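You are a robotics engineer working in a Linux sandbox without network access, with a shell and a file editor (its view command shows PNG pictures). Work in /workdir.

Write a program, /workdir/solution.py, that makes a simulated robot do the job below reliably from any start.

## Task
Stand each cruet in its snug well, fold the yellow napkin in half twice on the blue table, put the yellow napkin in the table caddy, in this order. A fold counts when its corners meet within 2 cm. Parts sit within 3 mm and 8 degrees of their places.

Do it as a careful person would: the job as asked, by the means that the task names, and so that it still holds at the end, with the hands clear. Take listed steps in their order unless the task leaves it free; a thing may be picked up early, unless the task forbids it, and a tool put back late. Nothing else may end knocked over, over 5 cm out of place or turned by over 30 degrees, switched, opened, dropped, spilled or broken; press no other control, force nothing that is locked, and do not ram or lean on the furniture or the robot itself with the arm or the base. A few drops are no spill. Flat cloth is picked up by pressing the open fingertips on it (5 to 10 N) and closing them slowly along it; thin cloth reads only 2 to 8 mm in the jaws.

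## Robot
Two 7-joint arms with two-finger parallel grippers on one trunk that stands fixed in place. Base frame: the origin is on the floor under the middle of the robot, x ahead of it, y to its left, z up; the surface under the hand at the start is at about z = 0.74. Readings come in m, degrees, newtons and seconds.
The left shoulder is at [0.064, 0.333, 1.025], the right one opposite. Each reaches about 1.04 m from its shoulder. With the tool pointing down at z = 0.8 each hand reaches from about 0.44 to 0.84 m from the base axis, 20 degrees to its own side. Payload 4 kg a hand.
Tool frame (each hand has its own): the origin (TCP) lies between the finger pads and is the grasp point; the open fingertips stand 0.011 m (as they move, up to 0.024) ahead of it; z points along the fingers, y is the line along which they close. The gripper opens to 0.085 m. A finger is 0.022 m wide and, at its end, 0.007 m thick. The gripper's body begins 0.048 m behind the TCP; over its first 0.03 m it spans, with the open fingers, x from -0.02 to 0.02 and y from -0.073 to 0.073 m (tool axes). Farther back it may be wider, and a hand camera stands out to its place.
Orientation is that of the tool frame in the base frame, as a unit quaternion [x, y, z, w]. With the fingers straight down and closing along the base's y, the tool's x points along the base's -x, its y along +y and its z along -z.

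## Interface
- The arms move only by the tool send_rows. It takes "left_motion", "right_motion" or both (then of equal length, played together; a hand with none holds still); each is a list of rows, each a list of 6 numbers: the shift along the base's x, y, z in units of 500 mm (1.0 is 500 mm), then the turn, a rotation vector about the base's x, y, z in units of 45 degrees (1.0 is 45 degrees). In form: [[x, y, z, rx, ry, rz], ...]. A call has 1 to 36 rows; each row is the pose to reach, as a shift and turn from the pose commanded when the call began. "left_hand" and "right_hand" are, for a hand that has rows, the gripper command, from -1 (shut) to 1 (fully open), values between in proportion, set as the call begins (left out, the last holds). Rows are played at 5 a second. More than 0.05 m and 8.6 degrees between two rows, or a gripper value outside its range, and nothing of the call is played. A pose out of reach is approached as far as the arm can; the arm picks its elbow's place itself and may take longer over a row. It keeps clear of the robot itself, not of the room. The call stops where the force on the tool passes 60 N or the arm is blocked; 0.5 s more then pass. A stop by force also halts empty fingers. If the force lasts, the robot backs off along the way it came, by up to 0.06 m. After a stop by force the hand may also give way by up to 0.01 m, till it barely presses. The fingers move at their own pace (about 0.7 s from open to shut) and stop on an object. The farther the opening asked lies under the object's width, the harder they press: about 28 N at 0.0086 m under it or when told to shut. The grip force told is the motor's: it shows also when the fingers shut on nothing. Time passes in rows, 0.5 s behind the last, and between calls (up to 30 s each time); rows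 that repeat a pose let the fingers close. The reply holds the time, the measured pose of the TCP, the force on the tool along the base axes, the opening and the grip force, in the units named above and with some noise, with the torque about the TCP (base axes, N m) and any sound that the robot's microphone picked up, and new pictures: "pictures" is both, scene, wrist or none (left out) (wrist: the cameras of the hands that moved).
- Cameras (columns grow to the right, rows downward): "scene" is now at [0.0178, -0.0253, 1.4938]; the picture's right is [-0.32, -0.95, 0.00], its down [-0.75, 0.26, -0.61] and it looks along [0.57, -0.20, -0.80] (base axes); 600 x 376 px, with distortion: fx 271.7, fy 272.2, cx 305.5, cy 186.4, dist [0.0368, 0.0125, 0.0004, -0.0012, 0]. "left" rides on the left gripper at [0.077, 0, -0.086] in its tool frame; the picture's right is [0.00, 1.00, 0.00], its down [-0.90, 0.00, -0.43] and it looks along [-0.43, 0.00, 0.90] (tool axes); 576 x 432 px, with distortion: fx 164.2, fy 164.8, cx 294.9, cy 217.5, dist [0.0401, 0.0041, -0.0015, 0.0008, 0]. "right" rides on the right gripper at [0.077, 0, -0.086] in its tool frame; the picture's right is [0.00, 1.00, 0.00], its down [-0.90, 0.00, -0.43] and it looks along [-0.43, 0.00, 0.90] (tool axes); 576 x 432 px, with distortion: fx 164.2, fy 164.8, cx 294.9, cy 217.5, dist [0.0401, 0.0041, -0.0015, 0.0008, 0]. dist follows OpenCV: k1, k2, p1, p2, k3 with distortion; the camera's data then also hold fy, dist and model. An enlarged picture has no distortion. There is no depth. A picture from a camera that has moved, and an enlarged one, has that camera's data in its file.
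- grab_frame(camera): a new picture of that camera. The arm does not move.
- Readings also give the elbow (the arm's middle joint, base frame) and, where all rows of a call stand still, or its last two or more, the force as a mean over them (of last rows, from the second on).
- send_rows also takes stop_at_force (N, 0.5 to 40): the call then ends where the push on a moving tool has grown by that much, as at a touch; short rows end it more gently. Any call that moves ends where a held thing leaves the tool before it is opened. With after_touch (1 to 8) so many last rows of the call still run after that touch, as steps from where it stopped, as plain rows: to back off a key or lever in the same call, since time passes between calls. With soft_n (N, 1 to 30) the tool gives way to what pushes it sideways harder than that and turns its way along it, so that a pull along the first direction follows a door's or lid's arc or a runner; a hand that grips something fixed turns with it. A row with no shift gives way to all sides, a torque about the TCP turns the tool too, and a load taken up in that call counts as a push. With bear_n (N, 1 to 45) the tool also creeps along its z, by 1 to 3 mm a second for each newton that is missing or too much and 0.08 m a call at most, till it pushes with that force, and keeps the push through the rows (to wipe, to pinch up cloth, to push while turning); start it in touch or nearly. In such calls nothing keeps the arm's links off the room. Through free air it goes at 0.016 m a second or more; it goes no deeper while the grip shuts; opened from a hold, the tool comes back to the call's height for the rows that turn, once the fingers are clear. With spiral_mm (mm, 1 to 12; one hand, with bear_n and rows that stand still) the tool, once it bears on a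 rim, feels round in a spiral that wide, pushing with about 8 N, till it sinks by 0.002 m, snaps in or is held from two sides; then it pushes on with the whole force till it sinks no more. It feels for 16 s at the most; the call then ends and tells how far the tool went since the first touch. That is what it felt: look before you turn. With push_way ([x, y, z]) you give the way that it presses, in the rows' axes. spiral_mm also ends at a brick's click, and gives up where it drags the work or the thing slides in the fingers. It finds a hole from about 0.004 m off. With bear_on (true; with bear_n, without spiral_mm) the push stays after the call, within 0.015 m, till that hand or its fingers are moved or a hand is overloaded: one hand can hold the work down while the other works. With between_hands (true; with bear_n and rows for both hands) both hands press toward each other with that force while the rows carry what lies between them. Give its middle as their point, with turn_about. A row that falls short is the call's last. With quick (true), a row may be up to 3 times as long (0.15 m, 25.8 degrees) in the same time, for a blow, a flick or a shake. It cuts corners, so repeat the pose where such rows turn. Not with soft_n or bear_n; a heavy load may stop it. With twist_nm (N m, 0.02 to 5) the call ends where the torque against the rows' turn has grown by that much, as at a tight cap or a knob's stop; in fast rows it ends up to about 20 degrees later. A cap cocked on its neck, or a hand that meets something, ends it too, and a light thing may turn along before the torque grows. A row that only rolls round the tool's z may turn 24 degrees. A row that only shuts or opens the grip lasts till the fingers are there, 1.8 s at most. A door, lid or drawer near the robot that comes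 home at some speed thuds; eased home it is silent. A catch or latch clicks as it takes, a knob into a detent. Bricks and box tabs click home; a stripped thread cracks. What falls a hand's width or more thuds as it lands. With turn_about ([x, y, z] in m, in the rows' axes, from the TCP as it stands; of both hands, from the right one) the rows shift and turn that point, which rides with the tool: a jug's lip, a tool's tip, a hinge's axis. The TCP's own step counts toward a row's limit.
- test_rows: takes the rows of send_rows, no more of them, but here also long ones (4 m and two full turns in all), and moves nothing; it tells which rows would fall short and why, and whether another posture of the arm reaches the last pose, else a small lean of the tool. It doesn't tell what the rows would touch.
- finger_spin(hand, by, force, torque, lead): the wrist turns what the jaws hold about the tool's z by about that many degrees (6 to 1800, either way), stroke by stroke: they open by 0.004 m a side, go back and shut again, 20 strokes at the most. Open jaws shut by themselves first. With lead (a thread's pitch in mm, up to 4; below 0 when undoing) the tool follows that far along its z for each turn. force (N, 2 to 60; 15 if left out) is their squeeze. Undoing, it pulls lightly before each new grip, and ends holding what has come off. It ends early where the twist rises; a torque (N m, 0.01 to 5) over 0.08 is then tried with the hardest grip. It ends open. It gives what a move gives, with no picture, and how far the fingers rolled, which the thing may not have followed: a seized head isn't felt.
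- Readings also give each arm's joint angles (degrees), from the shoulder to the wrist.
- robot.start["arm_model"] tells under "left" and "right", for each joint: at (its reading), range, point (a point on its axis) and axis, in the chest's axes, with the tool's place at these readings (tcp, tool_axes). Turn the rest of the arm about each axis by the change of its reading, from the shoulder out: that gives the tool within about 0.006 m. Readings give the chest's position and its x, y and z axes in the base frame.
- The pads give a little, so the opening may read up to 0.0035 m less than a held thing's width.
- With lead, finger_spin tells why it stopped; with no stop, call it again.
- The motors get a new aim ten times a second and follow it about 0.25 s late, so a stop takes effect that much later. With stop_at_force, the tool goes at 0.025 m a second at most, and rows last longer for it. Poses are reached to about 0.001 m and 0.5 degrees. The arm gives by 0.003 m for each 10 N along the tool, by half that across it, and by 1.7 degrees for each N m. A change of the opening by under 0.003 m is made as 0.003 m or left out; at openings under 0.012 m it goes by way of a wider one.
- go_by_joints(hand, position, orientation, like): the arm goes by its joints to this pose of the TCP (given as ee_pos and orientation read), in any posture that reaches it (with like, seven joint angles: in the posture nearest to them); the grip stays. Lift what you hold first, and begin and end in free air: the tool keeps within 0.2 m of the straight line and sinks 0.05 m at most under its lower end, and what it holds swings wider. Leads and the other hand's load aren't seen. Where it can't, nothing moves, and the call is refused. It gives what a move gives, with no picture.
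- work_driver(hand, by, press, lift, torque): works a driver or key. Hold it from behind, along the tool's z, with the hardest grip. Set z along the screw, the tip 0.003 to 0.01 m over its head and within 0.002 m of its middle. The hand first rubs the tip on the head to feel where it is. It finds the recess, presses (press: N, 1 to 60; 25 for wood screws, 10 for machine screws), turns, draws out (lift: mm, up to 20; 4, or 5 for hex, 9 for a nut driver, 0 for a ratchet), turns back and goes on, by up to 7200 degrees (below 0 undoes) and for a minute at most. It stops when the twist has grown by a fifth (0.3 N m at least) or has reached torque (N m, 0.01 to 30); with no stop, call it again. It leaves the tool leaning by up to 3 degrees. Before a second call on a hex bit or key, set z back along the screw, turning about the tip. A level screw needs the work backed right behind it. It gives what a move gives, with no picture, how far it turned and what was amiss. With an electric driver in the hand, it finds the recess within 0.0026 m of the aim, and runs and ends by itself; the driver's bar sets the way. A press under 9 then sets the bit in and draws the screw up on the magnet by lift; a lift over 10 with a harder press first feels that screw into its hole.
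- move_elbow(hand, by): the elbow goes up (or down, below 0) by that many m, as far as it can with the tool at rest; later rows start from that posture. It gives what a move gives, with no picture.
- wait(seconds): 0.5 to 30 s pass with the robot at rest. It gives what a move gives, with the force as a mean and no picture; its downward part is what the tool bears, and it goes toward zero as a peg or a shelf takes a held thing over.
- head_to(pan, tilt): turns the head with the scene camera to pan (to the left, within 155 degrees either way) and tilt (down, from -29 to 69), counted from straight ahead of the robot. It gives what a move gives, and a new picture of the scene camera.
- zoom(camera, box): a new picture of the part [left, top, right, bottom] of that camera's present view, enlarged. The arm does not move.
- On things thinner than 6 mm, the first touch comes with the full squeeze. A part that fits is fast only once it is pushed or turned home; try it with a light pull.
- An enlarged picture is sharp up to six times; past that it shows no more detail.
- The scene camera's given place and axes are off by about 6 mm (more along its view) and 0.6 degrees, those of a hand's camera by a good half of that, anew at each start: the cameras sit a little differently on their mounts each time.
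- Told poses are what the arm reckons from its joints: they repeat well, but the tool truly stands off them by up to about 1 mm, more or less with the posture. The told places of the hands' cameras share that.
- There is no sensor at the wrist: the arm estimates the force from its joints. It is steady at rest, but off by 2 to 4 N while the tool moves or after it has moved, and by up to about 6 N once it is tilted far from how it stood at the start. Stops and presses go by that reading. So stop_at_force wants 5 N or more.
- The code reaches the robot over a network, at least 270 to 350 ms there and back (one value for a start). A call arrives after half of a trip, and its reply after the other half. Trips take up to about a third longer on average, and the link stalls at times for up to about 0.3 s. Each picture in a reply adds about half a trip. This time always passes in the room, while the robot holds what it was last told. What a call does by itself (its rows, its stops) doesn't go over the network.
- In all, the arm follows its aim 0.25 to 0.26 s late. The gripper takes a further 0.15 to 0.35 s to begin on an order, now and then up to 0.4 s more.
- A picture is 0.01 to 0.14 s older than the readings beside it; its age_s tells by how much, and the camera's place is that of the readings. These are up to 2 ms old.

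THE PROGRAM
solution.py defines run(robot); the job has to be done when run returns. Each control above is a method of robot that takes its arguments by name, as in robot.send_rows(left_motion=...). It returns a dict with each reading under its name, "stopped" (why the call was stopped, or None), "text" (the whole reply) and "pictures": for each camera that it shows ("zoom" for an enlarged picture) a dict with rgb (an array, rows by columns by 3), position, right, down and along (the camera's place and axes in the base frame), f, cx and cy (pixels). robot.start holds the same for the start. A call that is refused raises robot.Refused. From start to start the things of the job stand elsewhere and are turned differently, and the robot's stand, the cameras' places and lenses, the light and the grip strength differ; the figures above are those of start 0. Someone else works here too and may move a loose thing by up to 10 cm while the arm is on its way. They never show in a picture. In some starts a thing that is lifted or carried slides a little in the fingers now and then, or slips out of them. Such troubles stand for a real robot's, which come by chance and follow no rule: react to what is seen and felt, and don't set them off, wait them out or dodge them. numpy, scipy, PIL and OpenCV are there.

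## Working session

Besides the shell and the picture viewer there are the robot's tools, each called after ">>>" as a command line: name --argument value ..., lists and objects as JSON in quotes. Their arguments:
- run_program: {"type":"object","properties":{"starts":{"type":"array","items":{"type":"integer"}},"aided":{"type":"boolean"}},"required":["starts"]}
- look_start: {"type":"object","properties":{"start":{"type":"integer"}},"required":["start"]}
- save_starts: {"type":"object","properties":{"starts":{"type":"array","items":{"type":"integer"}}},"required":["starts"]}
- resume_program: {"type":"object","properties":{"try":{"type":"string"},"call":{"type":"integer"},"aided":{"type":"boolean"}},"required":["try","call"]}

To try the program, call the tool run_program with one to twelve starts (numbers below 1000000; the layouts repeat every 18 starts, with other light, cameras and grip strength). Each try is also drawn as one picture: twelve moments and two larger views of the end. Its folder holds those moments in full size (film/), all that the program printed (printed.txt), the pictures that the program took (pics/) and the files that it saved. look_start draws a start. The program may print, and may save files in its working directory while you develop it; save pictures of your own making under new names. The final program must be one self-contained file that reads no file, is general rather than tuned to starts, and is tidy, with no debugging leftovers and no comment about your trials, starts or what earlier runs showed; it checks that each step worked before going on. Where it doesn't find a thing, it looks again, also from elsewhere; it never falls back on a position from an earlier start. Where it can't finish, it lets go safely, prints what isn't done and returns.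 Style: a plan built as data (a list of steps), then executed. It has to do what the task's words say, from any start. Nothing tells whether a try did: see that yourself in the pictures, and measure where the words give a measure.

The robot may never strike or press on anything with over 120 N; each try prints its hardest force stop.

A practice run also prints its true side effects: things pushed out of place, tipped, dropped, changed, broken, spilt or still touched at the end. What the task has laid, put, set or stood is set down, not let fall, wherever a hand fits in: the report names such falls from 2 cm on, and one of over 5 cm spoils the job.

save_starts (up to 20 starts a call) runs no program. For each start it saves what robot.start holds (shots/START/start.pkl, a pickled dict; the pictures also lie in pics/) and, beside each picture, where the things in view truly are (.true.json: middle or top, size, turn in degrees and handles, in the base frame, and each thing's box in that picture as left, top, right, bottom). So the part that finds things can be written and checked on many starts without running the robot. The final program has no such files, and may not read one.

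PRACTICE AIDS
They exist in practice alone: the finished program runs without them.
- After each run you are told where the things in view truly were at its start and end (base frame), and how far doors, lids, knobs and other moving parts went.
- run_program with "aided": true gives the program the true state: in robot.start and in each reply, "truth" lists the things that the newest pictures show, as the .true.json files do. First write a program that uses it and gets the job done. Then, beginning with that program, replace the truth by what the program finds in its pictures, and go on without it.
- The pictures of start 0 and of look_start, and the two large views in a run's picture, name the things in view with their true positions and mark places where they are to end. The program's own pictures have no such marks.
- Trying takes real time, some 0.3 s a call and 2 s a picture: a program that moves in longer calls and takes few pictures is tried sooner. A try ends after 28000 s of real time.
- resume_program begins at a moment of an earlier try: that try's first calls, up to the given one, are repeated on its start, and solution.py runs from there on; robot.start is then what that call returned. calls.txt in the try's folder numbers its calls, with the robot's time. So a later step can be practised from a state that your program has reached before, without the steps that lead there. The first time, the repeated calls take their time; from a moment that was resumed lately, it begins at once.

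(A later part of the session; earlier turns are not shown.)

```bash
cd /workdir; ls runs/048_start444 runs/048_start444/film | head -40; python -c "
from PIL import Image
im=Image.open('runs/048_start444/film.png'); print(im.size)"; cat runs/048_start444/printed.txt | head -20
```

```text
runs/048_start444:
calls.txt
film
film.png
pics
printed.txt
solution.py

runs/048_start444/film:
00_0s.png
01_40s.png
02_130s.png
03_187s.png
04_297s.png
05_469s.png
06_763s.png
07_1080s.png
08_1332s.png
09_1594s.png
10_1887s.png
11_2177s.png
(1280, 1000)
stand cruet 3 of 6 in its well: the salt cruet is not seen in its well
stand cruet 3 of 6 in its well: not found: salt
stand cruet 3 of 6 in its well: not found: salt
stand cruet 3 of 6 in its well: not found: salt
stand cruet 3 of 6 in its well: not found: salt
stand cruet 3 of 6 in its well: not found: salt
Done: the cruets stand in their wells and the folded napkin lies in the caddy.
```

View /workdir/runs/048_start444/film.png

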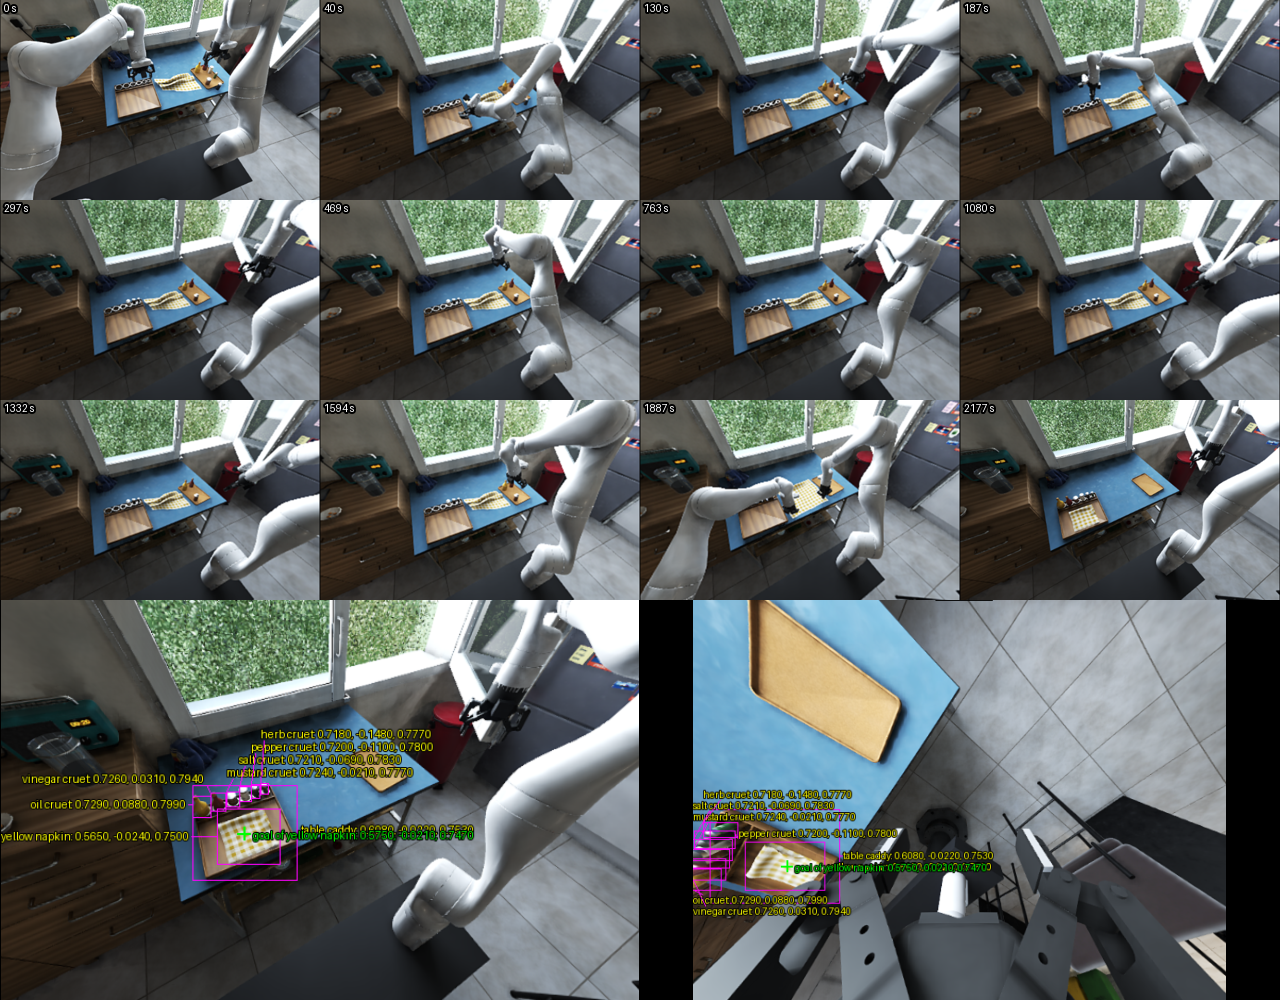

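```bash
cd /workdir; sed -n 520,1000p solution.py
```

```text
        matches += [(scores[tuple(index)], Stance(chart.place(index, z), axis)) for index in peaks]
    return sorted(matches, key=lambda match: -match[0])[:count]


def fit_cruet(views, cruet, stance, shift_spread, lean_spread, spans=(0.003, 0.002, 0.001)):
    """Move a cruet's outline onto the edges in the views; returns its stance and the share matched."""
    views = [view.coarse(stance.foot, 0.0004) for view in views]
    images, pivot = [tones(view) for view in views], cruet.height / 2
    middle, sideways = stance.foot + stance.axis * pivot, np.linalg.svd(stance.axis[None])[2][1:]
    spread = np.r_[shift_spread, np.radians([lean_spread, lean_spread])]

    def carried(x, points):
        return middle + x[:3] + Rotation.from_rotvec(x[3:] @ sideways).apply(points - middle)

    def stance_at(x):
        foot, above = carried(x, np.array([stance.foot, stance.foot + stance.axis]))
        return Stance(foot, above - foot)

    x = np.zeros(5)
    for span in spans:
        found, total = [], 0
        for view, image in zip(views, images):
            points, normals = outline(cruet, stance_at(x), view.origin, 0.002)
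            pixels, squares, clear = find_edges(view, image, points, normals, span)
            rest = middle + Rotation.from_rotvec(-x[3:] @ sideways).apply(points - middle - x[:3])
            found.append((view, rest[clear], pixels[clear], squares[clear]))
            total += len(points)

        def misses(x):
            return np.concatenate([((view.pixels(carried(x, rest)) - pixels) * squares).sum(1)
                                   for view, rest, pixels, squares in found if len(rest)] + [[1.0]])
        x = settle(misses, x, np.zeros(5), spread)
    return stance_at(x), float(np.sum(np.abs(misses(x)) < 0.0005)) / total


# ---------------------------------------------------------------- the caddy

CADDY_SIDE, CADDY_TOP, CADDY_FLOOR = 0.30, 0.767, 0.747
WELL_ROW, WELL_LIP = 0.114, 0.0053
BAY_ACROSS, BAY_SIZE = -0.034, np.array([0.286, 0.22])


class Caddy(namedtuple("Caddy", "x y yaw")):
    """The caddy's middle, and the direction of its row of wells from the widest to the narrowest."""

    def point(self, along, across, z):
        along, across = np.asarray(along, float)[..., None], np.asarray(across, float)[..., None]
        return np.array([self.x, self.y, z]) + along * heading(self.yaw) + across * heading(self.yaw + 90)

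    def well(self, cruet):
        return self.point(cruet.well, WELL_ROW, CADDY_FLOOR)

    def walls(self):
        """The rim and the strip with the wells as upright cylinders: rows of x, y, radius and height of the top."""
        run, side = np.linspace(-0.147, 0.147, 60), np.full(60, 0.147)
        lines = ((run, side), (run, -side), (side, run), (-side, run), (run, 0 * run + 0.08))
        posts = [(x, y, 0.004, CADDY_TOP) for line in lines for x, y, _ in self.point(*line, 0)]
        return np.array(posts + [(*self.well(c)[:2], c.diameter / 2 + WELL_LIP, CADDY_TOP) for c in CRUETS])

    def lips(self, cruets):
        """Points on the outer edge of the steel lips of these cruets' wells, with their normals."""
        normals = heading(np.arange(0, 360, 6))
        points = [at_height(self.well(c), CADDY_TOP) + normals * (c.diameter / 2 + WELL_LIP) for c in cruets]
        return np.vstack(points), np.tile(normals, (len(cruets), 1))


class Chart:
    """A level grid over the table, rows along x and columns along y."""

    def __init__(self, low, high, cell):
        self.low, self.cell = np.array(low[:2], float), cell
        self.xy = np.stack(np.meshgrid(*(np.arange(a, b, cell) for a, b in zip(low[:2], high[:2])), indexing="ij"), -1)

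    @classmethod
    def around(cls, point, radius, cell):
        return cls(np.array(point[:2]) - radius, np.array(point[:2]) + radius, cell)

    def draw(self, view, z, image=None):
        """The picture laid on the plane at height z, and where it has anything to show."""
        pixels = view.pixels(np.dstack([self.xy, np.full(self.xy.shape[:2], z)]))
        return sample(view.rgb if image is None else image, pixels), view.inside(pixels)

    def place(self, index, z):
        return at_height(self.low + np.array(index) * self.cell, z)


def disc(radius):
    size = 2 * int(round(radius)) + 1
    return cv2.getStructuringElement(cv2.MORPH_ELLIPSE, (size, size))


def largest(mask, weights=None):
    labels, count = ndimage.label(mask)
    sizes = np.bincount(labels.ravel(), None if weights is None else weights.ravel())[1:]
    return labels == 1 + sizes.argmax() if count else mask


def grown(mask, radius):
    return cv2.dilate(mask.astype(np.uint8), disc(radius)) > 0


def blueness(rgb):
    """Above 0 on the table top, well below 0 on wood, cork and the napkin's yellow."""
    rgb = rgb.astype(np.float32)
    return (rgb[..., 2] - rgb[..., 0]) / (rgb[..., 2] + rgb[..., 0] + 20)


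def steel(view):
    return tones(view).min(-1)


def correlate(image, kernel):
    return cv2.filter2D(image.astype(np.float32), -1, kernel / np.abs(kernel).sum(), borderType=cv2.BORDER_CONSTANT)


def spot_caddy(view, chart, yaws):
    """The best match for a wooden square on blue with a row of steel rings along one side."""
    rgb, seen = chart.draw(view, CADDY_TOP)
    wood = np.clip(-blueness(rgb) * 6, -1, 1) * seen
    bright = chart.draw(view, CADDY_TOP, steel(view))[0]
    thin = np.clip(bright - cv2.GaussianBlur(bright, (0, 0), 0.004 / chart.cell), -2, 2) * seen
    cells = int(0.24 / chart.cell)
    offsets = np.stack(np.mgrid[-cells:cells + 1, -cells:cells + 1], -1) * chart.cell
    best = (-np.inf, None)
    for yaw in yaws:
        along, across = offsets @ heading(yaw)[:2], offsets @ heading(yaw + 90)[:2]
        edge = np.maximum(np.abs(along), np.abs(across)) - CADDY_SIDE / 2
        square = np.where(np.abs(edge) < 0.015, -np.sign(edge), 0)
        rings = sum(np.exp(-((np.hypot(along - c.well, across - WELL_ROW) - c.diameter / 2 - 0.003) / 0.002) ** 2)
                    for c in CRUETS)
        score = correlate(wood, square) + correlate(thin, rings)
        index = np.unravel_index(score.argmax(), score.shape)
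        best = max(best, (score[index], Caddy(*chart.place(index, 0)[:2], float(yaw))))
    return best[1], best[0]


def fit_caddy(views, caddy, cruets, with_camera=False, spans=(0.004, 0.0025, 0.0015, 0.001)):
    """Move the wells' lips onto their edges in the views, if asked together with the camera's error.

    Returns the caddy, that error and the share of the edges matched in the worst view.
    """
    images = [steel(view) for view in views]
    start = x = np.r_[caddy, np.zeros(6)]
    spread = np.r_[0.01, 0.01, 3.0, np.array([0.002] * 3 + [0.003] * 3) * (1 if with_camera else 1e-4)]
    for span in spans:
        points, normals = Caddy(*x[:3]).lips(cruets)
        found = [find_edges(view.corrected(x[3:]), image, points, normals, span) for view, image in zip(views, images)]

        def by_view(x):
            lips = Caddy(*x[:3]).lips(cruets)[0]
            return [((view.corrected(x[3:]).pixels(lips) - pixels) * squares).sum(1)[clear]
                    for view, (pixels, squares, clear) in zip(views, found)]
        x = settle(lambda x: np.concatenate(by_view(x)), x, start, spread)
    shares = [np.sum(np.abs(d) < 0.0005) / max(view.inside(view.pixels(points)).sum(), 40)
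              for view, d in zip(views, by_view(x))]
    return Caddy(*x[:3]), x[3:], float(min(shares))


def spot_table(view):
    """The corners of the blue rectangle at the height of the table, the two near ones first; or None."""
    chart = Chart((0.1, -1.3), (1.5, 1.3), 0.005)
    rgb, seen = chart.draw(view, TABLE_Z)
    blue = np.where(seen, ndimage.median_filter(blueness(rgb), 3), 0)
    blue = ndimage.binary_opening(blue > max(0.05, 0.5 * np.percentile(blue, 96)), iterations=2)
    points = chart.xy[blue & largest(grown(blue, 0.045 / chart.cell), blue.astype(float))]
    if len(points) * chart.cell ** 2 < 0.15:
        return None
    steps, edges = np.arange(0, 1.5, 0.002), []
    for yaw in np.arange(-40, 40, 0.5):
        before, at, behind = np.searchsorted(np.sort(points @ toward(yaw)), steps + np.c_[[-0.015, 0, 0.015]])
        rise = behind - 3 * at + 2 * before
        edges.append((rise.max(), yaw, steps[rise.argmax()]))
    _, yaw, near = max(edges)
    axes = toward(yaw + np.array([0, 90]))
    (_, right), (far, left) = np.percentile(points[points @ axes[0] > near] @ axes.T, (0.1, 99.9), 0)
    return np.float32([(near, left), (near, right), (far, right), (far, left)] @ axes)


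# ---------------------------------------------------------------- the table's edge and the napkin

SIDE = 0.34
INWARD = np.array([1.0, 0.0])


class Edge(namedtuple("Edge", "x y yaw")):
    """The table's near edge. A place is a pair: inward from the edge, and along it to the left."""

    def point(self, place, height=0.0):
        return np.array([self.x, self.y, TABLE_Z + height]) + np.asarray(place) @ heading(self.yaw + np.array([0, 90]))

    def place(self, point):
        return (point[..., :2] - [self.x, self.y]) @ toward(self.yaw + np.array([0, 90])).T

    def chart(self, middle, cell=0.001):
        """A chart whose cells are places, reaching a little beyond the edge."""
        chart = Chart((-0.06, middle - 0.4), (0.5, middle + 0.4), cell)
        chart.places, chart.xy = chart.xy, self.point(chart.xy)[..., :2]
        return chart


def side_of(corners):
    """The middle of the side from the left to the right corner, and the angle of its inward normal."""
    return corners.mean(0), angle_of(corners[0] - corners[1]) - 90


def near_edge(table):
    angle = side_of(table[:2])[1]
    return Edge(*toward(angle) * (table[0] @ toward(angle)), angle)


def fit_edge(view, edge, middle):
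    """The straight line at which the blue ends, near a guess of it; None if too little of it shows."""
    chart = edge.chart(middle)
    rgb, seen = (part[:108] for part in chart.draw(view, TABLE_Z))
    blue = cv2.GaussianBlur(rgb.astype(np.float32), (0, 0), 1.0) @ np.float32([-1, 0, 1])
    if not seen[-1].any():
        return None
    blue = blue > 0.5 * np.percentile(blue[-1][seen[-1]], 85)
    first = ndimage.minimum_filter1d(blue, 9, axis=0, origin=-4).argmax(0)
    columns = np.flatnonzero((first > 3) & seen[first - 4, np.arange(len(first))])
    inward, along = chart.places[first[columns], columns].T
    lines = [(start, slope) for start in np.arange(-0.04, 0.04, 0.001) for slope in np.arange(-0.06, 0.061, 0.004)]
    on_line = max((np.abs(inward - start - slope * (along - middle)) < 0.0012 for start, slope in lines), key=np.sum)
    if on_line.sum() < 120:
        return None
    slope, start = np.polyfit(along[on_line], inward[on_line] - chart.cell / 2, 1)
    return Edge(*edge.point((start, 0))[:2], edge.yaw - np.degrees(np.arctan(slope)))


def napkin_mask(rgb, seen, on_table, cell):
    """Where a chart shows the napkin, whose colours lie between its own white and its yellow, and where its white.

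    The floor can have such colours too, so beyond the edge only that counts which continues the napkin's checks.
    """
    rgb = cv2.GaussianBlur(rgb.astype(np.float32), (0, 0), 0.7) + 6
    green, blue = rgb[..., 1] / rgb[..., 0], rgb[..., 2] / rgb[..., 0]
    yellow = seen & (green > 0.72) & (green - blue > 0.25)
    pale = seen & on_table & (np.abs(green - 1) < 0.14) & (np.abs(blue - green) < 0.16) & (rgb[..., 0] > 70)
    checks = largest(grown(yellow & on_table, 0.012 / cell) & grown(pale, 0.012 / cell))
    if (checks & pale).sum() * cell ** 2 < 0.001:
        return np.zeros_like(seen), pale
    tone = rgb / np.median(rgb[checks & pale], 0)
    green, blue = tone[..., 1] / tone[..., 0], tone[..., 2] / tone[..., 0]
    redder = np.interp(blue, (0.25, 1.0), (0.82, 1.0)) - green
    cloth = seen & (redder < 0.07) & (blue < 1.22) & (tone[..., 0] > np.where(on_table, 0.15, 0.72))
    cloth = cv2.morphologyEx(cloth.astype(np.uint8), cv2.MORPH_OPEN, disc(0.003 / cell)) > 0
    mask = largest(cloth & on_table & grown(pale, 0.018 / cell), (checks & yellow).astype(float))
    crossing = mask[on_table[:, 0].argmax() + 2]
    mask = largest(mask | cloth & ~on_table & crossing & grown(yellow & cloth & crossing, 0.02 / cell))
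    mask = ndimage.binary_fill_holes(cv2.morphologyEx(mask.astype(np.uint8), cv2.MORPH_CLOSE, disc(0.012 / cell)))
    return mask, mask & checks & (tone[..., 0] > 0.8) & (blue > 0.88)


class Napkin:
    """The napkin as a picture shows it from above, in places from the table's edge."""

    def __init__(self, view, edge, middle, height=0.002, depth=1.0):
        self.chart = chart = edge.chart(middle)
        self.rgb, self.seen = chart.draw(view, TABLE_Z + height)
        inward = chart.places[..., 0]
        self.mask, self.white = napkin_mask(self.rgb, self.seen & (inward < depth), inward > 0.002, chart.cell)
        self.area = self.mask.sum() * chart.cell ** 2
        if self.area < 0.006:
            raise Failure("the napkin is not in sight")
        contours, _ = cv2.findContours(self.mask.astype(np.uint8), cv2.RETR_EXTERNAL, cv2.CHAIN_APPROX_NONE)
        contour = max(contours, key=len)
        self.outline = chart.places[contour[:, 0, 1], contour[:, 0, 0]]
        self.middle = chart.places[self.mask].mean(0)
        _, size, angle = cv2.minAreaRect(self.outline.astype(np.float32))
        self.length, self.width = max(size), min(size)
        self.angle = angle if size[0] > size[1] else angle - 90

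    def tip(self, angle):
        return self.outline[(self.outline @ toward(angle)).argmax()]

    def corner(self, angle):
        """The corner that points toward `angle`, where straight lines through its two sides cross."""
        tip = self.tip(angle)
        around, normals, offsets = self.outline - tip, [], []
        for side in (90, -90):
            points = around[(norm(around) > 0.01) & (norm(around) < 0.06) & (around @ toward(angle + side) > 0)]
            if len(points) < 10:
                return tip
            dx, dy, x, y = cv2.fitLine(np.float32(points * 1000), cv2.DIST_HUBER, 1.0, 0.01, 0.01).ravel()
            normals.append((-dy, dx))
            offsets.append((y * dx - x * dy) / 1000)
        crossing = np.linalg.lstsq(normals, offsets, rcond=None)[0]
        return tip + crossing if norm(crossing) < 0.02 else tip

    def near_corners(self):
        """The left and the right end of the side that faces the robot."""
        square = (self.angle + 45) % 90 - 45
        return np.array([self.corner(square + 135), self.corner(square - 135)])

    def drawn_in_corner(self):
        """Where the napkin falls shortest of a corner of the rectangle around it, and the way to that corner."""
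        box = cv2.boxPoints(cv2.minAreaRect(self.outline.astype(np.float32)))
        nearest = self.outline[norm(self.outline - box[:, None]).argmin(1)]
        return max(zip(nearest, box - nearest), key=lambda pair: norm(pair[1]))

    def lean(self):
        """By how many degrees the left and right sides lean to the left of square with the near side."""
        middle, angle = side_of(self.near_corners())
        depth, aside = toward(angle + np.array([0, 90])) @ (self.outline - middle).T
        sides = [(depth > 0.02) & (depth < 0.22) & (side * aside > 0.1) for side in (1, -1)]
        slopes = [np.polyfit(depth[side], aside[side], 1)[0] for side in sides if side.sum() > 20]
        return float(np.degrees(np.arctan(np.mean(slopes)))) if slopes else 0.0

    def near_side(self, along):
        """How far inward the napkin begins, over a finger's width at this place along the edge."""
        columns = (np.abs(self.chart.places[0, :, 1] - along) < 0.01) & self.mask.any(0)
        return float(np.median(self.chart.places[self.mask[:, columns].argmax(0), 0, 0])) if columns.any() else 1.0

    def room(self):
        """From where to where along the edge the table is bare around the napkin, over the napkin's side."""
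        inward, along = self.chart.places[..., 0], self.chart.places[0, :, 1]
        taken = self.seen & (blueness(self.rgb) < 0) & (inward > 0.01) & (inward < SIDE + 0.02)
        taken &= ~grown(self.mask, 5)
        taken = along[cv2.morphologyEx(taken.astype(np.uint8), cv2.MORPH_OPEN, disc(5)).any(0)]
        taken = taken[np.abs(taken - self.middle[1]) > 0.08]
        return taken[taken < self.middle[1]].max(initial=along[0]), taken[taken > self.middle[1]].min(initial=along[-1])


# ---------------------------------------------------------------- what is known, and looking

PARKED = {"left": (np.array([0.32, 0.42, 1.10]), tool(20, 0)), "right": (np.array([0.33, -0.72, 1.08]), tool(-50, 0))}
TRAY_FLOOR = 0.746
Match = namedtuple("Match", "score cruet stance")


class Job:
    """The robot and what it has found out about the table."""

    def __init__(self, robot):
        self.rig = Rig(robot)
        self.table = None
        self.caddy = None
        self.stances = {}
        self.seated = set()
        self.last_seen = None
        self.held = None
        self.edge = None
        self.head_edge = None
        self.lane = None
        self.hold = None

    def on_table(self, point):
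        """How far inside the table's outline a point lies."""
        return cv2.pointPolygonTest(self.table, (float(point[0]), float(point[1])), True)

    def spots(self, inward):
        """Points on the left, the middle and the right of the table, so far inward from its near edge."""
        left, right, _, far = self.table
        return [at_height(left + (right - left) * s + unit(far - left) * inward, TABLE_Z) for s in (0.14, 0.5, 0.86)]

    def missing(self):
        return [cruet for cruet in CRUETS if cruet not in self.stances]

    def standing(self, cruet):
        return Stance(self.caddy.well(cruet), UP) if cruet in self.seated else self.stances[cruet]

    def posts(self, but=None):
        """The cruets as upright cylinders: rows of x, y, radius and height of the top."""
        return np.array([post for cruet in self.stances if cruet != but
                         for post in posts_of(cruet, self.standing(cruet))]).reshape(-1, 4)


def posts_of(cruet, stance):
    corners = profile(cruet)[2:-1]
    if not stance.upright():
        return [(*(stance.foot + stance.axis * h)[:2], cruet.diameter / 2, stance.foot[2] + cruet.diameter / 2)
                for h in np.arange(0.005, cruet.height, 0.01)]
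    steps = [(r, h) for low, high in zip(corners, corners[1:]) for r, h in np.linspace(low, high, 3)]
    return [(*stance.foot[:2], r, stance.foot[2] + h) for r, h in steps]


def park(job, *hands):
    for hand in hands:
        if not job.rig.arrived(hand, PARKED[hand], 0.03):
            job.rig.swing(hand, PARKED[hand])


def view_table(job):
    """The head camera's picture of the whole table, with both arms out of the way."""
    park(job, *HANDS)
    return job.rig.look("scene", at_height(job.table.mean(0), TABLE_Z), norm(job.table - job.table.mean(0)).max())


def table_views(job):
    """Pictures in which to look for a thing: the head camera's, then the right hand's from above the table."""
    yield view_table(job)
    for spot in job.spots(0.25):
        job.rig.swing("right", viewpoint(spot, 0.42, job.rig.arms["right"].bearing(spot), 25))
        yield job.rig.look("right", spot, 0.35)


def find_table(job):
    park(job, *HANDS)
    for pan in (0, -45, 45):
        job.rig.turn_head(heading(pan) * 0.7 + UP * TABLE_Z)
        job.table = spot_table(job.rig.look("scene", heading(pan) * 0.7 + UP * TABLE_Z, 2.0))
        if job.table is not None:
            job.rig.turn_head(at_height(job.table.mean(0), TABLE_Z) * [0.82, 1, 1])
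            outline_now = spot_table(view_table(job))
            job.table = job.table if outline_now is None else outline_now
            return
    raise Failure("no blue table is in sight")


def find_caddy(job):
    """Find the caddy roughly; a closer measurement of it is kept unless it has moved since."""
    yaws = np.arange(0, 360, 3) if job.caddy is None else job.caddy.yaw + np.arange(-45, 46, 2)
    for view in table_views(job):
        caddy, score = spot_caddy(view, Chart(job.table.min(0) - 0.1, job.table.max(0) + 0.1, 0.003), yaws)
        if score > 0.7:
            break
    else:
        raise Failure("the caddy is not in sight")
    if job.caddy is None or norm(caddy.point(0, WELL_ROW, 0) - job.caddy.point(0, WELL_ROW, 0)) > 0.025:
        job.caddy = caddy


def view_wells(job, tilt, roll, distance):
    middle = job.caddy.point(0, WELL_ROW, CADDY_TOP)
    job.rig.swing("right", viewpoint(middle, distance, job.rig.arms["right"].bearing(middle), tilt, roll))
    return job.rig.look("right", middle, 0.17)


def measure_wells(job):
    """Look at the wells from four sides, for the caddy's place and the right camera's true mounting."""
    find_caddy(job)
    job.rig.camera_errors["right"] = np.zeros(6)
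    views = [view_wells(job, *way) for way in ((45, 100, 0.28), (58, 180, 0.36), (45, 260, 0.28), (40, 180, 0.28))]
    chart, yaws = Chart.around(job.caddy, 0.25, 0.002), job.caddy.yaw + np.arange(-6, 7, 1.5)
    guesses = [spot_caddy(view, chart, yaws)[0] for view in views]
    fits = [fit_caddy(views, guess, CRUETS, True, (0.006, 0.005, 0.005, 0.003, 0.002, 0.001)) for guess in guesses]
    caddy, error, share = max(fits, key=lambda fit: fit[2])
    if share < 0.65:
        raise Failure("the views of the wells do not agree")
    job.caddy, job.rig.camera_errors["right"] = caddy, error


def track_caddy(job, view, cruet):
    """Bring the caddy's place up to date from a close view; tells whether the cruet's well was seen."""
    for wide in (False, True):
        guess = job.caddy
        if wide:
            guess, _ = spot_caddy(view, Chart.around(guess, 0.3, 0.002), guess.yaw + np.arange(-20, 21, 1.5))
        caddy = fit_caddy([view], guess, CRUETS)[0]
        caddy, _, share = fit_caddy([view], caddy, [cruet], spans=(0.001,))
        if share > 0.5:
            job.caddy = caddy
            return True
    return False


def ground_under(views, cruet, foot):
    """The height of what a cruet stands on: the blue table, or else a tray."""
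    ring = at_height(foot, TABLE_Z) + heading(np.arange(0, 360, 15)) * (cruet.diameter / 2 + 0.003)
    blue = np.mean([blueness(sample(view.rgb, view.pixels(ring)[None])) > 0.05 for view in views])
    return TABLE_Z if blue > 0.25 else TRAY_FLOOR


def standing_matches(views, cruet, chart, ground=None):
    """Where the views show the cruet standing on the table or a tray, or else at a given height."""
    for score, stance in spot_cruet(views, cruet, chart, ground or TABLE_Z + 0.004):
        foot = at_height(stance.foot, ground or ground_under(views, cruet, stance.foot))
        stance, share = fit_cruet(views, cruet, Stance(foot, UP), (0.003, 0.003, 0.0002), 0.02)
        score /= cruet.clarity
        if share > 0.55 and (score > 0.82 or score > 0.68 and not wrong_colour(views, cruet, stance)):
            yield Match(score, cruet, stance)


def lying_matches(views, cruet, spot):
    """Where the views show the cruet lying on its side."""
    def fit(stance):
        return fit_cruet(views, cruet, stance, (0.005, 0.005, 0.005), 8, (0.006, 0.004, 0.003, 0.002, 0.001))

    height, axes = TABLE_Z + 0.004 + cruet.diameter / 2, heading(np.arange(0, 360, 12))
    rough = spot_cruet(views[1:2], cruet, Chart.around(spot, 0.23, 0.003), height, axes, 80)
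    for stance in [stance for _, stance in rough if not wrong_colour(views, cruet, stance)][:16]:
```

```bash
cd /workdir; sed -n 1000,1420p solution.py
```

```text
    for stance in [stance for _, stance in rough if not wrong_colour(views, cruet, stance)][:16]:
        stance, share = fit(stance)
        score = match_score(views, cruet, stance) / cruet.clarity
        if score > 0.6 and share > 0.6 and not cruet.necked:
            stance = fit(by_its_cap(views, cruet, stance))[0]
            score += min(0.008 * cap_likeness(views, cruet, stance), 0.2)
        if score > 0.74 and share > 0.6 and not wrong_colour(views, cruet, stance):
            yield Match(score, cruet, stance)


def note_matches(job, matches):
    """Take matches for the cruets' places, best first, where there is room; an empty well can look like a full one."""
    for score, cruet, stance in sorted(matches, key=lambda match: -match.score):
        middle, posts = stance.point(cruet.height / 2), job.posts()
        off_well = norm(stance.foot - job.caddy.well(cruet)) if stance.upright() else np.inf
        expected = job.last_seen is not None and norm((job.last_seen - middle)[:2]) < 0.03
        if not (off_well < 0.005 and expected or off_well < 0.035 and score > 0.85):
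            posts = np.vstack([posts, job.caddy.walls()])
        crowded = np.any(norm(posts[:, :2] - middle[:2]) < posts[:, 2] + cruet.diameter / 4)
        if cruet not in job.stances and not crowded and job.on_table(middle) > -0.04:
            job.stances[cruet] = stance
            if off_well < 0.005:
                job.seated.add(cruet)


def survey(job, spot, fallen):
    """Look at a spot from three sides with the right hand, and note which missing cruets stand or have fallen there."""
    rig, spot, views = job.rig, at_height(spot, 0.77), []
    for turn, tilt in ((-40, 28), (0, 15), (40, 28)):
        yaw = rig.arms["right"].bearing(spot) + turn
        rig.swing("right", viewpoint(spot + heading(yaw) * 0.03, 0.36, yaw, tilt))
        views.append(rig.look("right", spot, 0.22))
    chart = Chart.around(spot, 0.23, 0.002)
    matches = [match for cruet in job.missing() for match in standing_matches(views, cruet, chart)]
    note_matches(job, [match for match in matches if match.score > 0.9])
    for cruet in job.missing() if fallen else []:
        matches += standing_matches(views, cruet, Chart.around(job.caddy.well(cruet), 0.03, 0.002), CADDY_TOP)
        matches += lying_matches(views, cruet, spot)
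    note_matches(job, matches)


def likely_spot(job, cruets):
    """The middle of the group of places at which the head camera sees a likeness of these cruets."""
    view, chart = view_table(job), Chart(job.table.min(0), job.table.max(0), 0.003)
    matches = [match for cruet in cruets for match in spot_cruet([view], cruet, chart, TABLE_Z, count=1)]
    hints = np.array([stance.foot for _, stance in matches])
    if not len(hints):
        return at_height(job.table.mean(0), TABLE_Z)
    hints = hints[norm(hints - hints[norm(hints[:, None] - hints).sum(1).argmin()]) < 0.3]
    return (hints.min(0) + hints.max(0)) / 2


def search_spots(job):
    """Where to look for missing cruets, and whether for fallen ones: likely places first, then all over the table."""
    if job.last_seen is not None:
        yield job.last_seen, True
    hint = likely_spot(job, job.missing())
    yield hint, job.last_seen is not None
    spots = job.spots(0.13) + job.spots(0.38)
    for spot in sorted(spots, key=lambda spot: norm(spot - (hint if job.last_seen is None else job.last_seen))):
        yield spot, True


def find_cruets(job):
    """Find all cruets whose place is not known; where one was lost, the caddy may have moved as well."""
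    if job.missing() and job.last_seen is not None:
        view = view_wells(job, 25, 180, 0.38)
        any(track_caddy(job, view, cruet) for cruet in CRUETS[::-1])
    spots = search_spots(job)
    while job.missing():
        spot, fallen = next(spots, (None, None))
        if spot is None:
            raise Failure("not found: " + ", ".join(cruet.name for cruet in job.missing()))
        survey(job, spot, fallen)


# ---------------------------------------------------------------- choosing how to hold a cruet

GRASP_HEIGHT, FALLEN_GRASP_HEIGHT = 0.048, 0.033
PICK_PLAY, PLACE_PLAY = 0.014, 0.006
TILTS = (-33, 72)
Choice = namedtuple("Choice", "merit room pose")
Carry = namedtuple("Carry", "merit room tilt pick place")


def hand_spheres(gap):
    """The hand as spheres in the tool frame: rows of x, y, z and radius."""
    half, tip = gap / 2, tip_reach(gap)
    links = ((0.007, 0.004, 0.004, 0.005), (0.007, 0.004, 0.014, 0.005), (0.007, 0.004, 0.024, 0.005),
             (0.005, 0.007, 0.034, 0.009), (0.009, 0.008, 0.047, 0.011), (0.004, 0.022, 0.050, 0.010))
    finger = [(side * x, half + y, tip - back, r) for x, y, back, r in links for side in (1, -1)]
    finger += [(0, half / 2 + 0.042, -0.058, 0.013), (0, 0.058, -0.08, 0.014)]
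    body = [(0, 0, z, 0.04) for z in (-0.10, -0.13)] + [(0, 0, z, 0.048) for z in (-0.17, -0.21, -0.26, -0.31)]
    camera = [(0.08, y, -0.10, 0.03) for y in (-0.02, 0, 0.02)]
    return np.array(finger + [(x, -y, z, r) for x, y, z, r in finger] + body + camera)


def loaded_spheres(held):
    """The hand together with its cruet, which may have slid down a little."""
    radius = held.cruet.diameter / 2
    load = [(*held.stance.point(h), radius) for h in np.linspace(radius - 0.028, held.cruet.height - radius, 5)]
    return np.vstack([hand_spheres(held.cruet.diameter + PLACE_PLAY), load])


def clearance(pose, spheres, posts):
    """The least distance between spheres that ride on the tool and upright cylinders."""
    if not len(posts):
        return 1.0
    centres = (pose[0] + pose[1].apply(spheres[:, :3]))[:, None]
    beside, above = norm(centres[..., :2] - posts[:, :2]) - posts[:, 2], centres[..., 2] - posts[:, 3]
    distance = np.hypot(np.maximum(beside, 0), np.maximum(above, 0)) + np.minimum(np.maximum(beside, above), 0)
    return float((distance - spheres[:, 3:]).min())


def choose_pose(job, options, spheres, posts):
    """Of pairs of a cost and a pose, the pose within reach that leaves the right hand most room for its cost."""
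    arm, choices = job.rig.arms["right"], []
    for cost, pose in options:
        if 0.30 < arm.stretch(pose) < WRIST_REACH + 0.02:
            room, strain = clearance(pose, spheres, posts), max(0, arm.stretch(pose) - WRIST_REACH + 0.005)
            choices.append(Choice(min(room, 0.012) + 3 * min(room + 0.002, 0) - cost - 0.15 * strain, room, pose))
    for merit, room, pose in sorted(choices, key=lambda choice: -choice.merit):
        postures = [arm.solve((pose[0] + UP * lift, pose[1])) for lift in (0, 0.12)]
        if all(joints is not None for joints in postures):
            straight_wrist = max(0, 25 - min(joints[5] for joints in postures))
            return Choice(merit - 1e-4 * straight_wrist, room, pose)
    return Choice(-1.0, -1.0, None)


def plan_carry(job, cruet):
    """The tilt and the two headings that leave the hand most room at the standing cruet and at its well."""
    def choose(foot, tilt, play):
        bearing = job.rig.arms["right"].bearing(foot)
        options = [(abs(turn) * 3e-5, (foot + UP * GRASP_HEIGHT, tool(bearing + turn, tilt)))
                   for turn in range(-80, 81, 5)]
        return choose_pose(job, options, hand_spheres(cruet.diameter + play), job.posts(cruet))

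    carries = []
    for tilt in range(30 if cruet.necked else 14, 56, 8):
        pick, place = choose(job.stances[cruet].foot, tilt, PICK_PLAY), choose(job.caddy.well(cruet), tilt, PLACE_PLAY)
        merit = min(pick.merit, place.merit) + 0.3 * max(pick.merit, place.merit) - tilt * 2e-5
        carries.append(Carry(merit, min(pick.room, place.room), tilt, pick.pose, place.pose))
    return max(carries, key=lambda carry: carry.merit)


def next_cruet(job):
    """Narrow ones first, so that no tall one stands beside the next well, unless one is hemmed in."""
    rooms = {}
    for cruet in CRUETS:
        if cruet not in job.seated and job.stances[cruet].upright() and max(rooms.values(), default=0) < 0.005:
            rooms[cruet] = plan_carry(job, cruet).room
    if not rooms:
        raise Failure("there is no room for the hand at a fallen cruet")
    return max(rooms, key=rooms.get)


def plan_fallen_grasp(job, cruet):
    """A grasp from above on a lying cruet, if possible leaning toward its top so that it can be stood up."""
    stance, gap, options = job.stances[cruet], cruet.diameter + PICK_PLAY, []
    tips = np.array([(x, y, tip_reach(gap)) for x in (-0.011, 0.011) for y in (-gap / 2 - 0.007, gap / 2 + 0.007)])
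    for side, tilt, lean, depth in product((0, 180), range(-30, 51, 10), range(-24, 25, 8), (0.011, 0.005)):
        turn = Rotation.from_rotvec(stance.axis * lean, degrees=True) * tool(angle_of(stance.axis) + side, tilt)
        fingers = turn.apply(UP)
        back = max(tip_reach(gap) - depth, (0.002 - cruet.diameter / 2 - turn.apply(tips)[:, 2].min()) / -fingers[2])
        bite, stands_at = tip_reach(gap) - back, tilt_of(turn.inv().apply(stance.axis))
        if bite > 0.002 and min(abs(stands_at), abs(stands_at - 90), abs(stands_at + 90)) < 60:
            needs_regrasp = not TILTS[0] < stands_at < TILTS[1]
            cost = 0.5 * (0.011 - bite) + 1e-4 * abs(lean) + 5e-5 * abs(tilt) + 0.008 * needs_regrasp
            options.append((cost, (stance.point(FALLEN_GRASP_HEIGHT) - fingers * back, turn)))
    return choose_pose(job, options, hand_spheres(gap), np.vstack([job.posts(cruet), job.caddy.walls()]))


def plan_setting_aside(job):
    """A pose that stands the held cruet on the caddy's floor, or else lays it there ready to be stood up."""
    arm, (cruet, stance), options = job.rig.arms["right"], job.held[:2], []
    for along, across, pitch, turned in product((-0.07, 0, 0.07), (-0.075, -0.02), (0, 90, -90), range(-180, 180, 15)):
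        spot, tilt = job.caddy.point(along, across, CADDY_FLOOR), tilt_of(stance.axis) + pitch
        turn = tool(arm.bearing(spot) + turned, tilt)
        if not TILTS[0] < tilt < TILTS[1]:
            continue
        if not pitch:
            cost = 3e-5 * abs(turned) + 0.01 * arm.stretch((spot, turn))
            options.append((cost, (spot - turn.apply(stance.foot), turn)))
        elif arm.stretch((spot + UP * 0.03, tool(angle_of(turn.apply(stance.axis)), -25))) < WRIST_REACH - 0.01:
            middle = spot + UP * cruet.diameter / 2
            options.append((0.03 + 1e-5 * abs(turned), (middle - turn.apply(stance.point(cruet.height / 2)), turn)))
    return choose_pose(job, options, loaded_spheres(job.held), np.vstack([job.posts(cruet), job.caddy.walls()]))


# ---------------------------------------------------------------- standing the cruets in their wells

# The held cruet's stance in tool axes, and how the hand's camera saw it there, as (stance, share).
Held = namedtuple("Held", "cruet stance seen")
ON_THE_LIP = 0.0155


def sight_cruet(job, cruet, stance, within, least):
    """Look for a match of at least some merit near where a cruet should be; returns its stance or None."""
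    view = job.rig.look("right", stance.point(cruet.height / 2), 0.07 + within)
    chart = Chart.around(stance.foot, within, 0.001)
    for score, match in spot_cruet([view], cruet, chart, stance.foot[2], [stance.axis], 2):
        match, share = fit_cruet([view], cruet, match, (0.003, 0.003, 0.0001), 0.02 if stance.upright() else 1.0)
        if score + share > least:
            return match
    return None


def close_view(job, cruet, stance):
    return job.rig.look("right", stance.point(cruet.height * 0.7), 0.05 if stance.upright() else 0.07)


def refit_cruet(view, cruet, stance):
    """The cruet's exact stance from right above it, or None if it is not there; it may stand a little askew."""
    for rise, lean in ((0.0001, 0.02), (0.002, 1.0)):
        match, share = fit_cruet([view], cruet, stance, (0.003, 0.003, rise), lean, (0.004, 0.003, 0.002, 0.001))
        if share > (0.5 if stance.upright() else 0.35) and norm((match.foot - stance.foot)[:2]) < 0.006:
            return Stance(at_height(match.foot, stance.foot[2]), match.axis)
    return None


def fit_in_hand(job, view, cruet, stance):
    return fit_cruet([view.within(job.rig.pose("right"))], cruet, stance, (0.004, 0.001, 0.004), 3)


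def lose(job, cruet, spot, why):
    """Note that a cruet has to be looked for, and give up this attempt."""
    job.stances.pop(cruet, None)
    job.held, job.last_seen = None, spot
    raise Failure(f"the {cruet.name} cruet {why}")


def reach_for(job, cruet, grasp, way_up):
    """Bring the open fingers around a cruet from `way_up`, following it with the camera."""
    rig, stance, turn = job.rig, job.stances[cruet], grasp[1]
    offset, gone = grasp[0] - stance.foot, "is no longer where it was"
    stance = sight_cruet(job, cruet, stance, 0.01, 1.15) or lose(job, cruet, stance.foot, gone)
    over = (stance.foot + offset + way_up, turn)
    if not stance.upright():
        rig.swing("right", raised(over, FREE_Z))
    rig.move("right", raised(over, 0.90), over, grip=cruet.diameter + PICK_PLAY)
    if not rig.arrived("right", over):
        raise Failure(f"the hand does not get over the {cruet.name} cruet")
    stance = refit_cruet(close_view(job, cruet, stance), cruet, stance) or lose(job, cruet, stance.foot, gone)
    job.stances[cruet], grasp = stance, (stance.foot + offset, turn)
    if rig.move("right", (grasp[0] + way_up, turn), grasp, step=0.02, stop_at_force=9):
        rig.shift("right", UP * 0.001)
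    if not rig.arrived("right", grasp, 0.005 if stance.upright() else 0.012):
        lose(job, cruet, stance.foot, "is not between the fingers")
    if refit_cruet(close_view(job, cruet, stance), cruet, stance) is None:
        lose(job, cruet, stance.foot, gone)


def close_on(job, cruet):
    """Shut the fingers on a cruet and note how it sits in them; tells whether they hold it alone."""
    rig, stance = job.rig, job.stances[cruet]
    rig.grip("right", 0.0)
    if abs(rig.gap("right") - cruet.diameter + 0.0007) > 0.002:
        rig.grip("right", cruet.diameter + PICK_PLAY)
        return False
    view, (p, r) = close_view(job, cruet, stance), rig.pose("right")
    stance = refit_cruet(view, cruet, stance) or stance
    stance = Stance(r.inv().apply(stance.foot - p), r.inv().apply(stance.axis))
    job.held = Held(cruet, stance, fit_in_hand(job, view, cruet, stance))
    return True


def pick_standing(job, cruet):
    rig, foot, carry = job.rig, job.stances[cruet].foot, plan_carry(job, cruet)
    if carry.room < -0.004:
        raise Failure(f"there is no room for the hand at the {cruet.name} cruet")
    rig.swing("right", viewpoint(foot + UP * 0.03, 0.30, yaw_of(carry.pick[1]), min(carry.tilt, 25)))
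    rig.grip("right", FULL_GAP)
    reach_for(job, cruet, carry.pick, UP * (cruet.height + 0.03 - GRASP_HEIGHT))
    if not close_on(job, cruet):
        lose(job, cruet, foot, "was not grasped")
    return carry


def pick_fallen(job, cruet, grasp):
    """Grasp a lying cruet; where the fingers catch a rim along with it, take it a little higher."""
    rig, middle = job.rig, job.stances[cruet].point(cruet.height / 2)
    rig.swing("right", viewpoint(middle, 0.30, rig.arms["right"].bearing(middle), 20))
    rig.grip("right", FULL_GAP)
    way_up = unit(np.cross(job.stances[cruet].axis, grasp[1].apply([0, 1, 0])))
    reach_for(job, cruet, grasp, way_up * np.sign(way_up[2]) * 0.06)
    for _ in range(3):
        if close_on(job, cruet):
            return
        rig.shift("right", UP * 0.004)
    lose(job, cruet, middle, "was not grasped")


def check_hold(job):
    if job.rig.gap("right") < job.held.cruet.diameter - 0.005:
        lose(job, job.held.cruet, job.rig.pose("right")[0], "slipped out of the fingers")


def check_slide(job):
    """See whether the held cruet still sits in the fingers as it did; a small slide is allowed for."""
    (cruet, stance, (before, share_before)), (p, r) = job.held, job.rig.pose("right")
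    view = close_view(job, cruet, Stance(p + r.apply(stance.foot), UP))
    now, share = fit_in_hand(job, view, cruet, stance)
    slide, turned = now.foot - before.foot, tilt_of(now.axis) - tilt_of(before.axis)
    if norm(slide) > 0.008 or abs(turned) > 6 or share < share_before - 0.25:
        raise Failure(f"the {cruet.name} cruet has shifted in the fingers")


def level_way(job, goal):
    """Poses that take the held cruet to above `goal`, no higher than the other cruets make it necessary."""
    (p, r), spheres, posts = job.rig.pose("right"), loaded_spheres(job.held), job.posts(job.held.cruet)
    turn = (goal[1] * r.inv()).as_rotvec()
    for z in max(0.86, p[2]) + np.arange(0, 0.09, 0.01):
        way = [(at_height(p + (goal[0] - p) * s, z), Rotation.from_rotvec(turn * s) * r) for s in np.linspace(0, 1, 40)]
        if min(clearance(pose, spheres, posts) for pose in way) > 0.005:
            break
    return way


def carry_cruet(job, goal):
    """Take the held cruet to above `goal`; where the hand has to tip or turn far, it goes by the joints."""
    rig, start, way = job.rig, job.rig.pose("right"), level_way(job, goal)
    tips, turns = abs(goal[1].apply(UP)[2] - start[1].apply(UP)[2]), np.degrees((goal[1] * start[1].inv()).magnitude())
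    poses = [raised(start, 0.97)] if tips > 0.15 or turns > 150 else [way[0], way[-1]]
    if rig.move("right", *poses, step=0.035, hold=2):
        rig.call("wait", seconds=1.0)
    check_hold(job)
    if not rig.arrived("right", way[-1], 0.01):
        rig.swing("right", raised(way[-1], 0.97))
        check_hold(job)


def poise_cruet(job, goal):
    """Bring the held cruet to just above the pose in which it is to be set down."""
    rig, (first, *_, above) = job.rig, level_way(job, goal)
    rig.move("right", first, above, above, above, (goal[0] + UP * 0.05, goal[1]), step=0.03, hold=2)
    check_hold(job)
    if norm((rig.pose("right")[0] - goal[0])[:2]) > 0.003:
        raise Failure(f"the hand does not get the {job.held.cruet.name} cruet over its place")


def lower_cruet(job, goal, beyond):
    """Lower the held cruet until it bears, at most `beyond` its goal; returns how far above the goal it stopped."""
    job.rig.move("right", (goal[0] + UP * 0.04, goal[1]), (goal[0] - UP * beyond, goal[1]), step=0.01, stop_at_force=9)
    return job.rig.pose("right")[0][2] - goal[0][2]


def release_cruet(job):
    """Open the fingers a little and lift them off; returns the stance in which the cruet was let go."""
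    (cruet, stance, _), (p, r) = job.held, job.rig.pose("right")
    job.rig.grip("right", cruet.diameter + PLACE_PLAY)
    job.held = None
    job.rig.move("right", raised((p, r), CADDY_FLOOR + cruet.height + 0.05), step=0.03, hold=0)
    foot, axis = p + r.apply(stance.foot), r.apply(stance.axis)
    if axis[2] > 0.7:
        return Stance(at_height(foot, CADDY_FLOOR), UP)
    return Stance(at_height(foot, CADDY_FLOOR + cruet.diameter / 2), unit(at_height(axis, 0)))


def push_home(job, goal):
    """Lower the held cruet into its well: if it catches, let the lip guide it, and only then feel round for the way."""
    rig, cruet = job.rig, job.held.cruet
    touched = lower_cruet(job, goal, 0.004)
    if touched > ON_THE_LIP + 0.015:
        raise Failure(f"the {cruet.name} cruet meets something above its well")
    inside = max(ON_THE_LIP, touched - 0.012)
    for above, feel in ((0.002, dict(soft_n=4, hold=12)), (inside, dict(spiral_mm=5, hold=2))):
        if rig.pose("right")[0][2] - goal[0][2] > above:
            rig.shift("right", np.zeros(3), bear_n=10, push_way=[0, 0, -1], **feel)
    check_hold(job)
    if rig.pose("right")[0][2] - goal[0][2] > inside:
        raise Failure(f"the {cruet.name} cruet did not go into its well")


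def insert_cruet(job, carry):
    """Bring the held cruet to its well and push it home."""
    rig, (cruet, stance, _), turn = job.rig, job.held, carry.place[1]
    for back in (0.07, 0.12, 0.04, 0.10):
        before = job.caddy.well(cruet)
        carry_cruet(job, (before - heading(yaw_of(turn)) * (back + 0.002 * max(0, 40 - carry.tilt)), turn))
        if track_caddy(job, rig.look("right", at_height(before, CADDY_TOP), 0.09 if back == 0.07 else 0.2), cruet):
            if norm(job.caddy.well(cruet) - before) < 0.02:
                break
    else:
        raise Failure(f"the {cruet.name} cruet's well is not in sight")
    goal = (job.caddy.well(cruet) - turn.apply(stance.foot), turn)
    poise_cruet(job, goal)
    check_slide(job)
    push_home(job, goal)


def set_cruet_aside(job):
    """Set the held cruet down on the caddy's floor, from where it can be grasped afresh."""
    cruet, choice = job.held.cruet, plan_setting_aside(job)
    if choice.pose is None:
        raise Failure(f"there is no place in the caddy for the {cruet.name} cruet")
    carry_cruet(job, choice.pose)
    poise_cruet(job, choice.pose)
    lower_cruet(job, choice.pose, max(0.004, choice.pose[0][2] - CADDY_FLOOR - 0.03))
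    job.stances[cruet] = release_cruet(job)


def put_cruet_down(job):
    """Lower the held cruet onto the caddy's floor just as the hand holds it."""
    rig, cruet = job.rig, job.held.cruet
    spot = (job.caddy.point(0, BAY_ACROSS, CADDY_FLOOR + 0.02), rig.pose("right")[1])
    rig.move("right", raised(rig.pose("right"), FREE_Z), raised(spot, FREE_Z), step=0.03)
    if job.on_table(rig.pose("right")[0]) < 0.05:
        raise Failure(f"the hand does not get the {cruet.name} cruet over the table")
    rig.shift("right", UP * (spot[0][2] - FREE_Z), step=0.01, stop_at_force=9)
    job.stances[cruet] = release_cruet(job)


def stand_up_fallen(job):
    """Stand up those fallen cruets at which there is room for the hand; it may take more than one grasp."""
    for cruet, _ in product(CRUETS, range(3)):
        if not job.standing(cruet).upright():
            choice = plan_fallen_grasp(job, cruet)
            if choice.room > -0.002:
                pick_fallen(job, cruet, choice.pose)
                set_cruet_aside(job)
```

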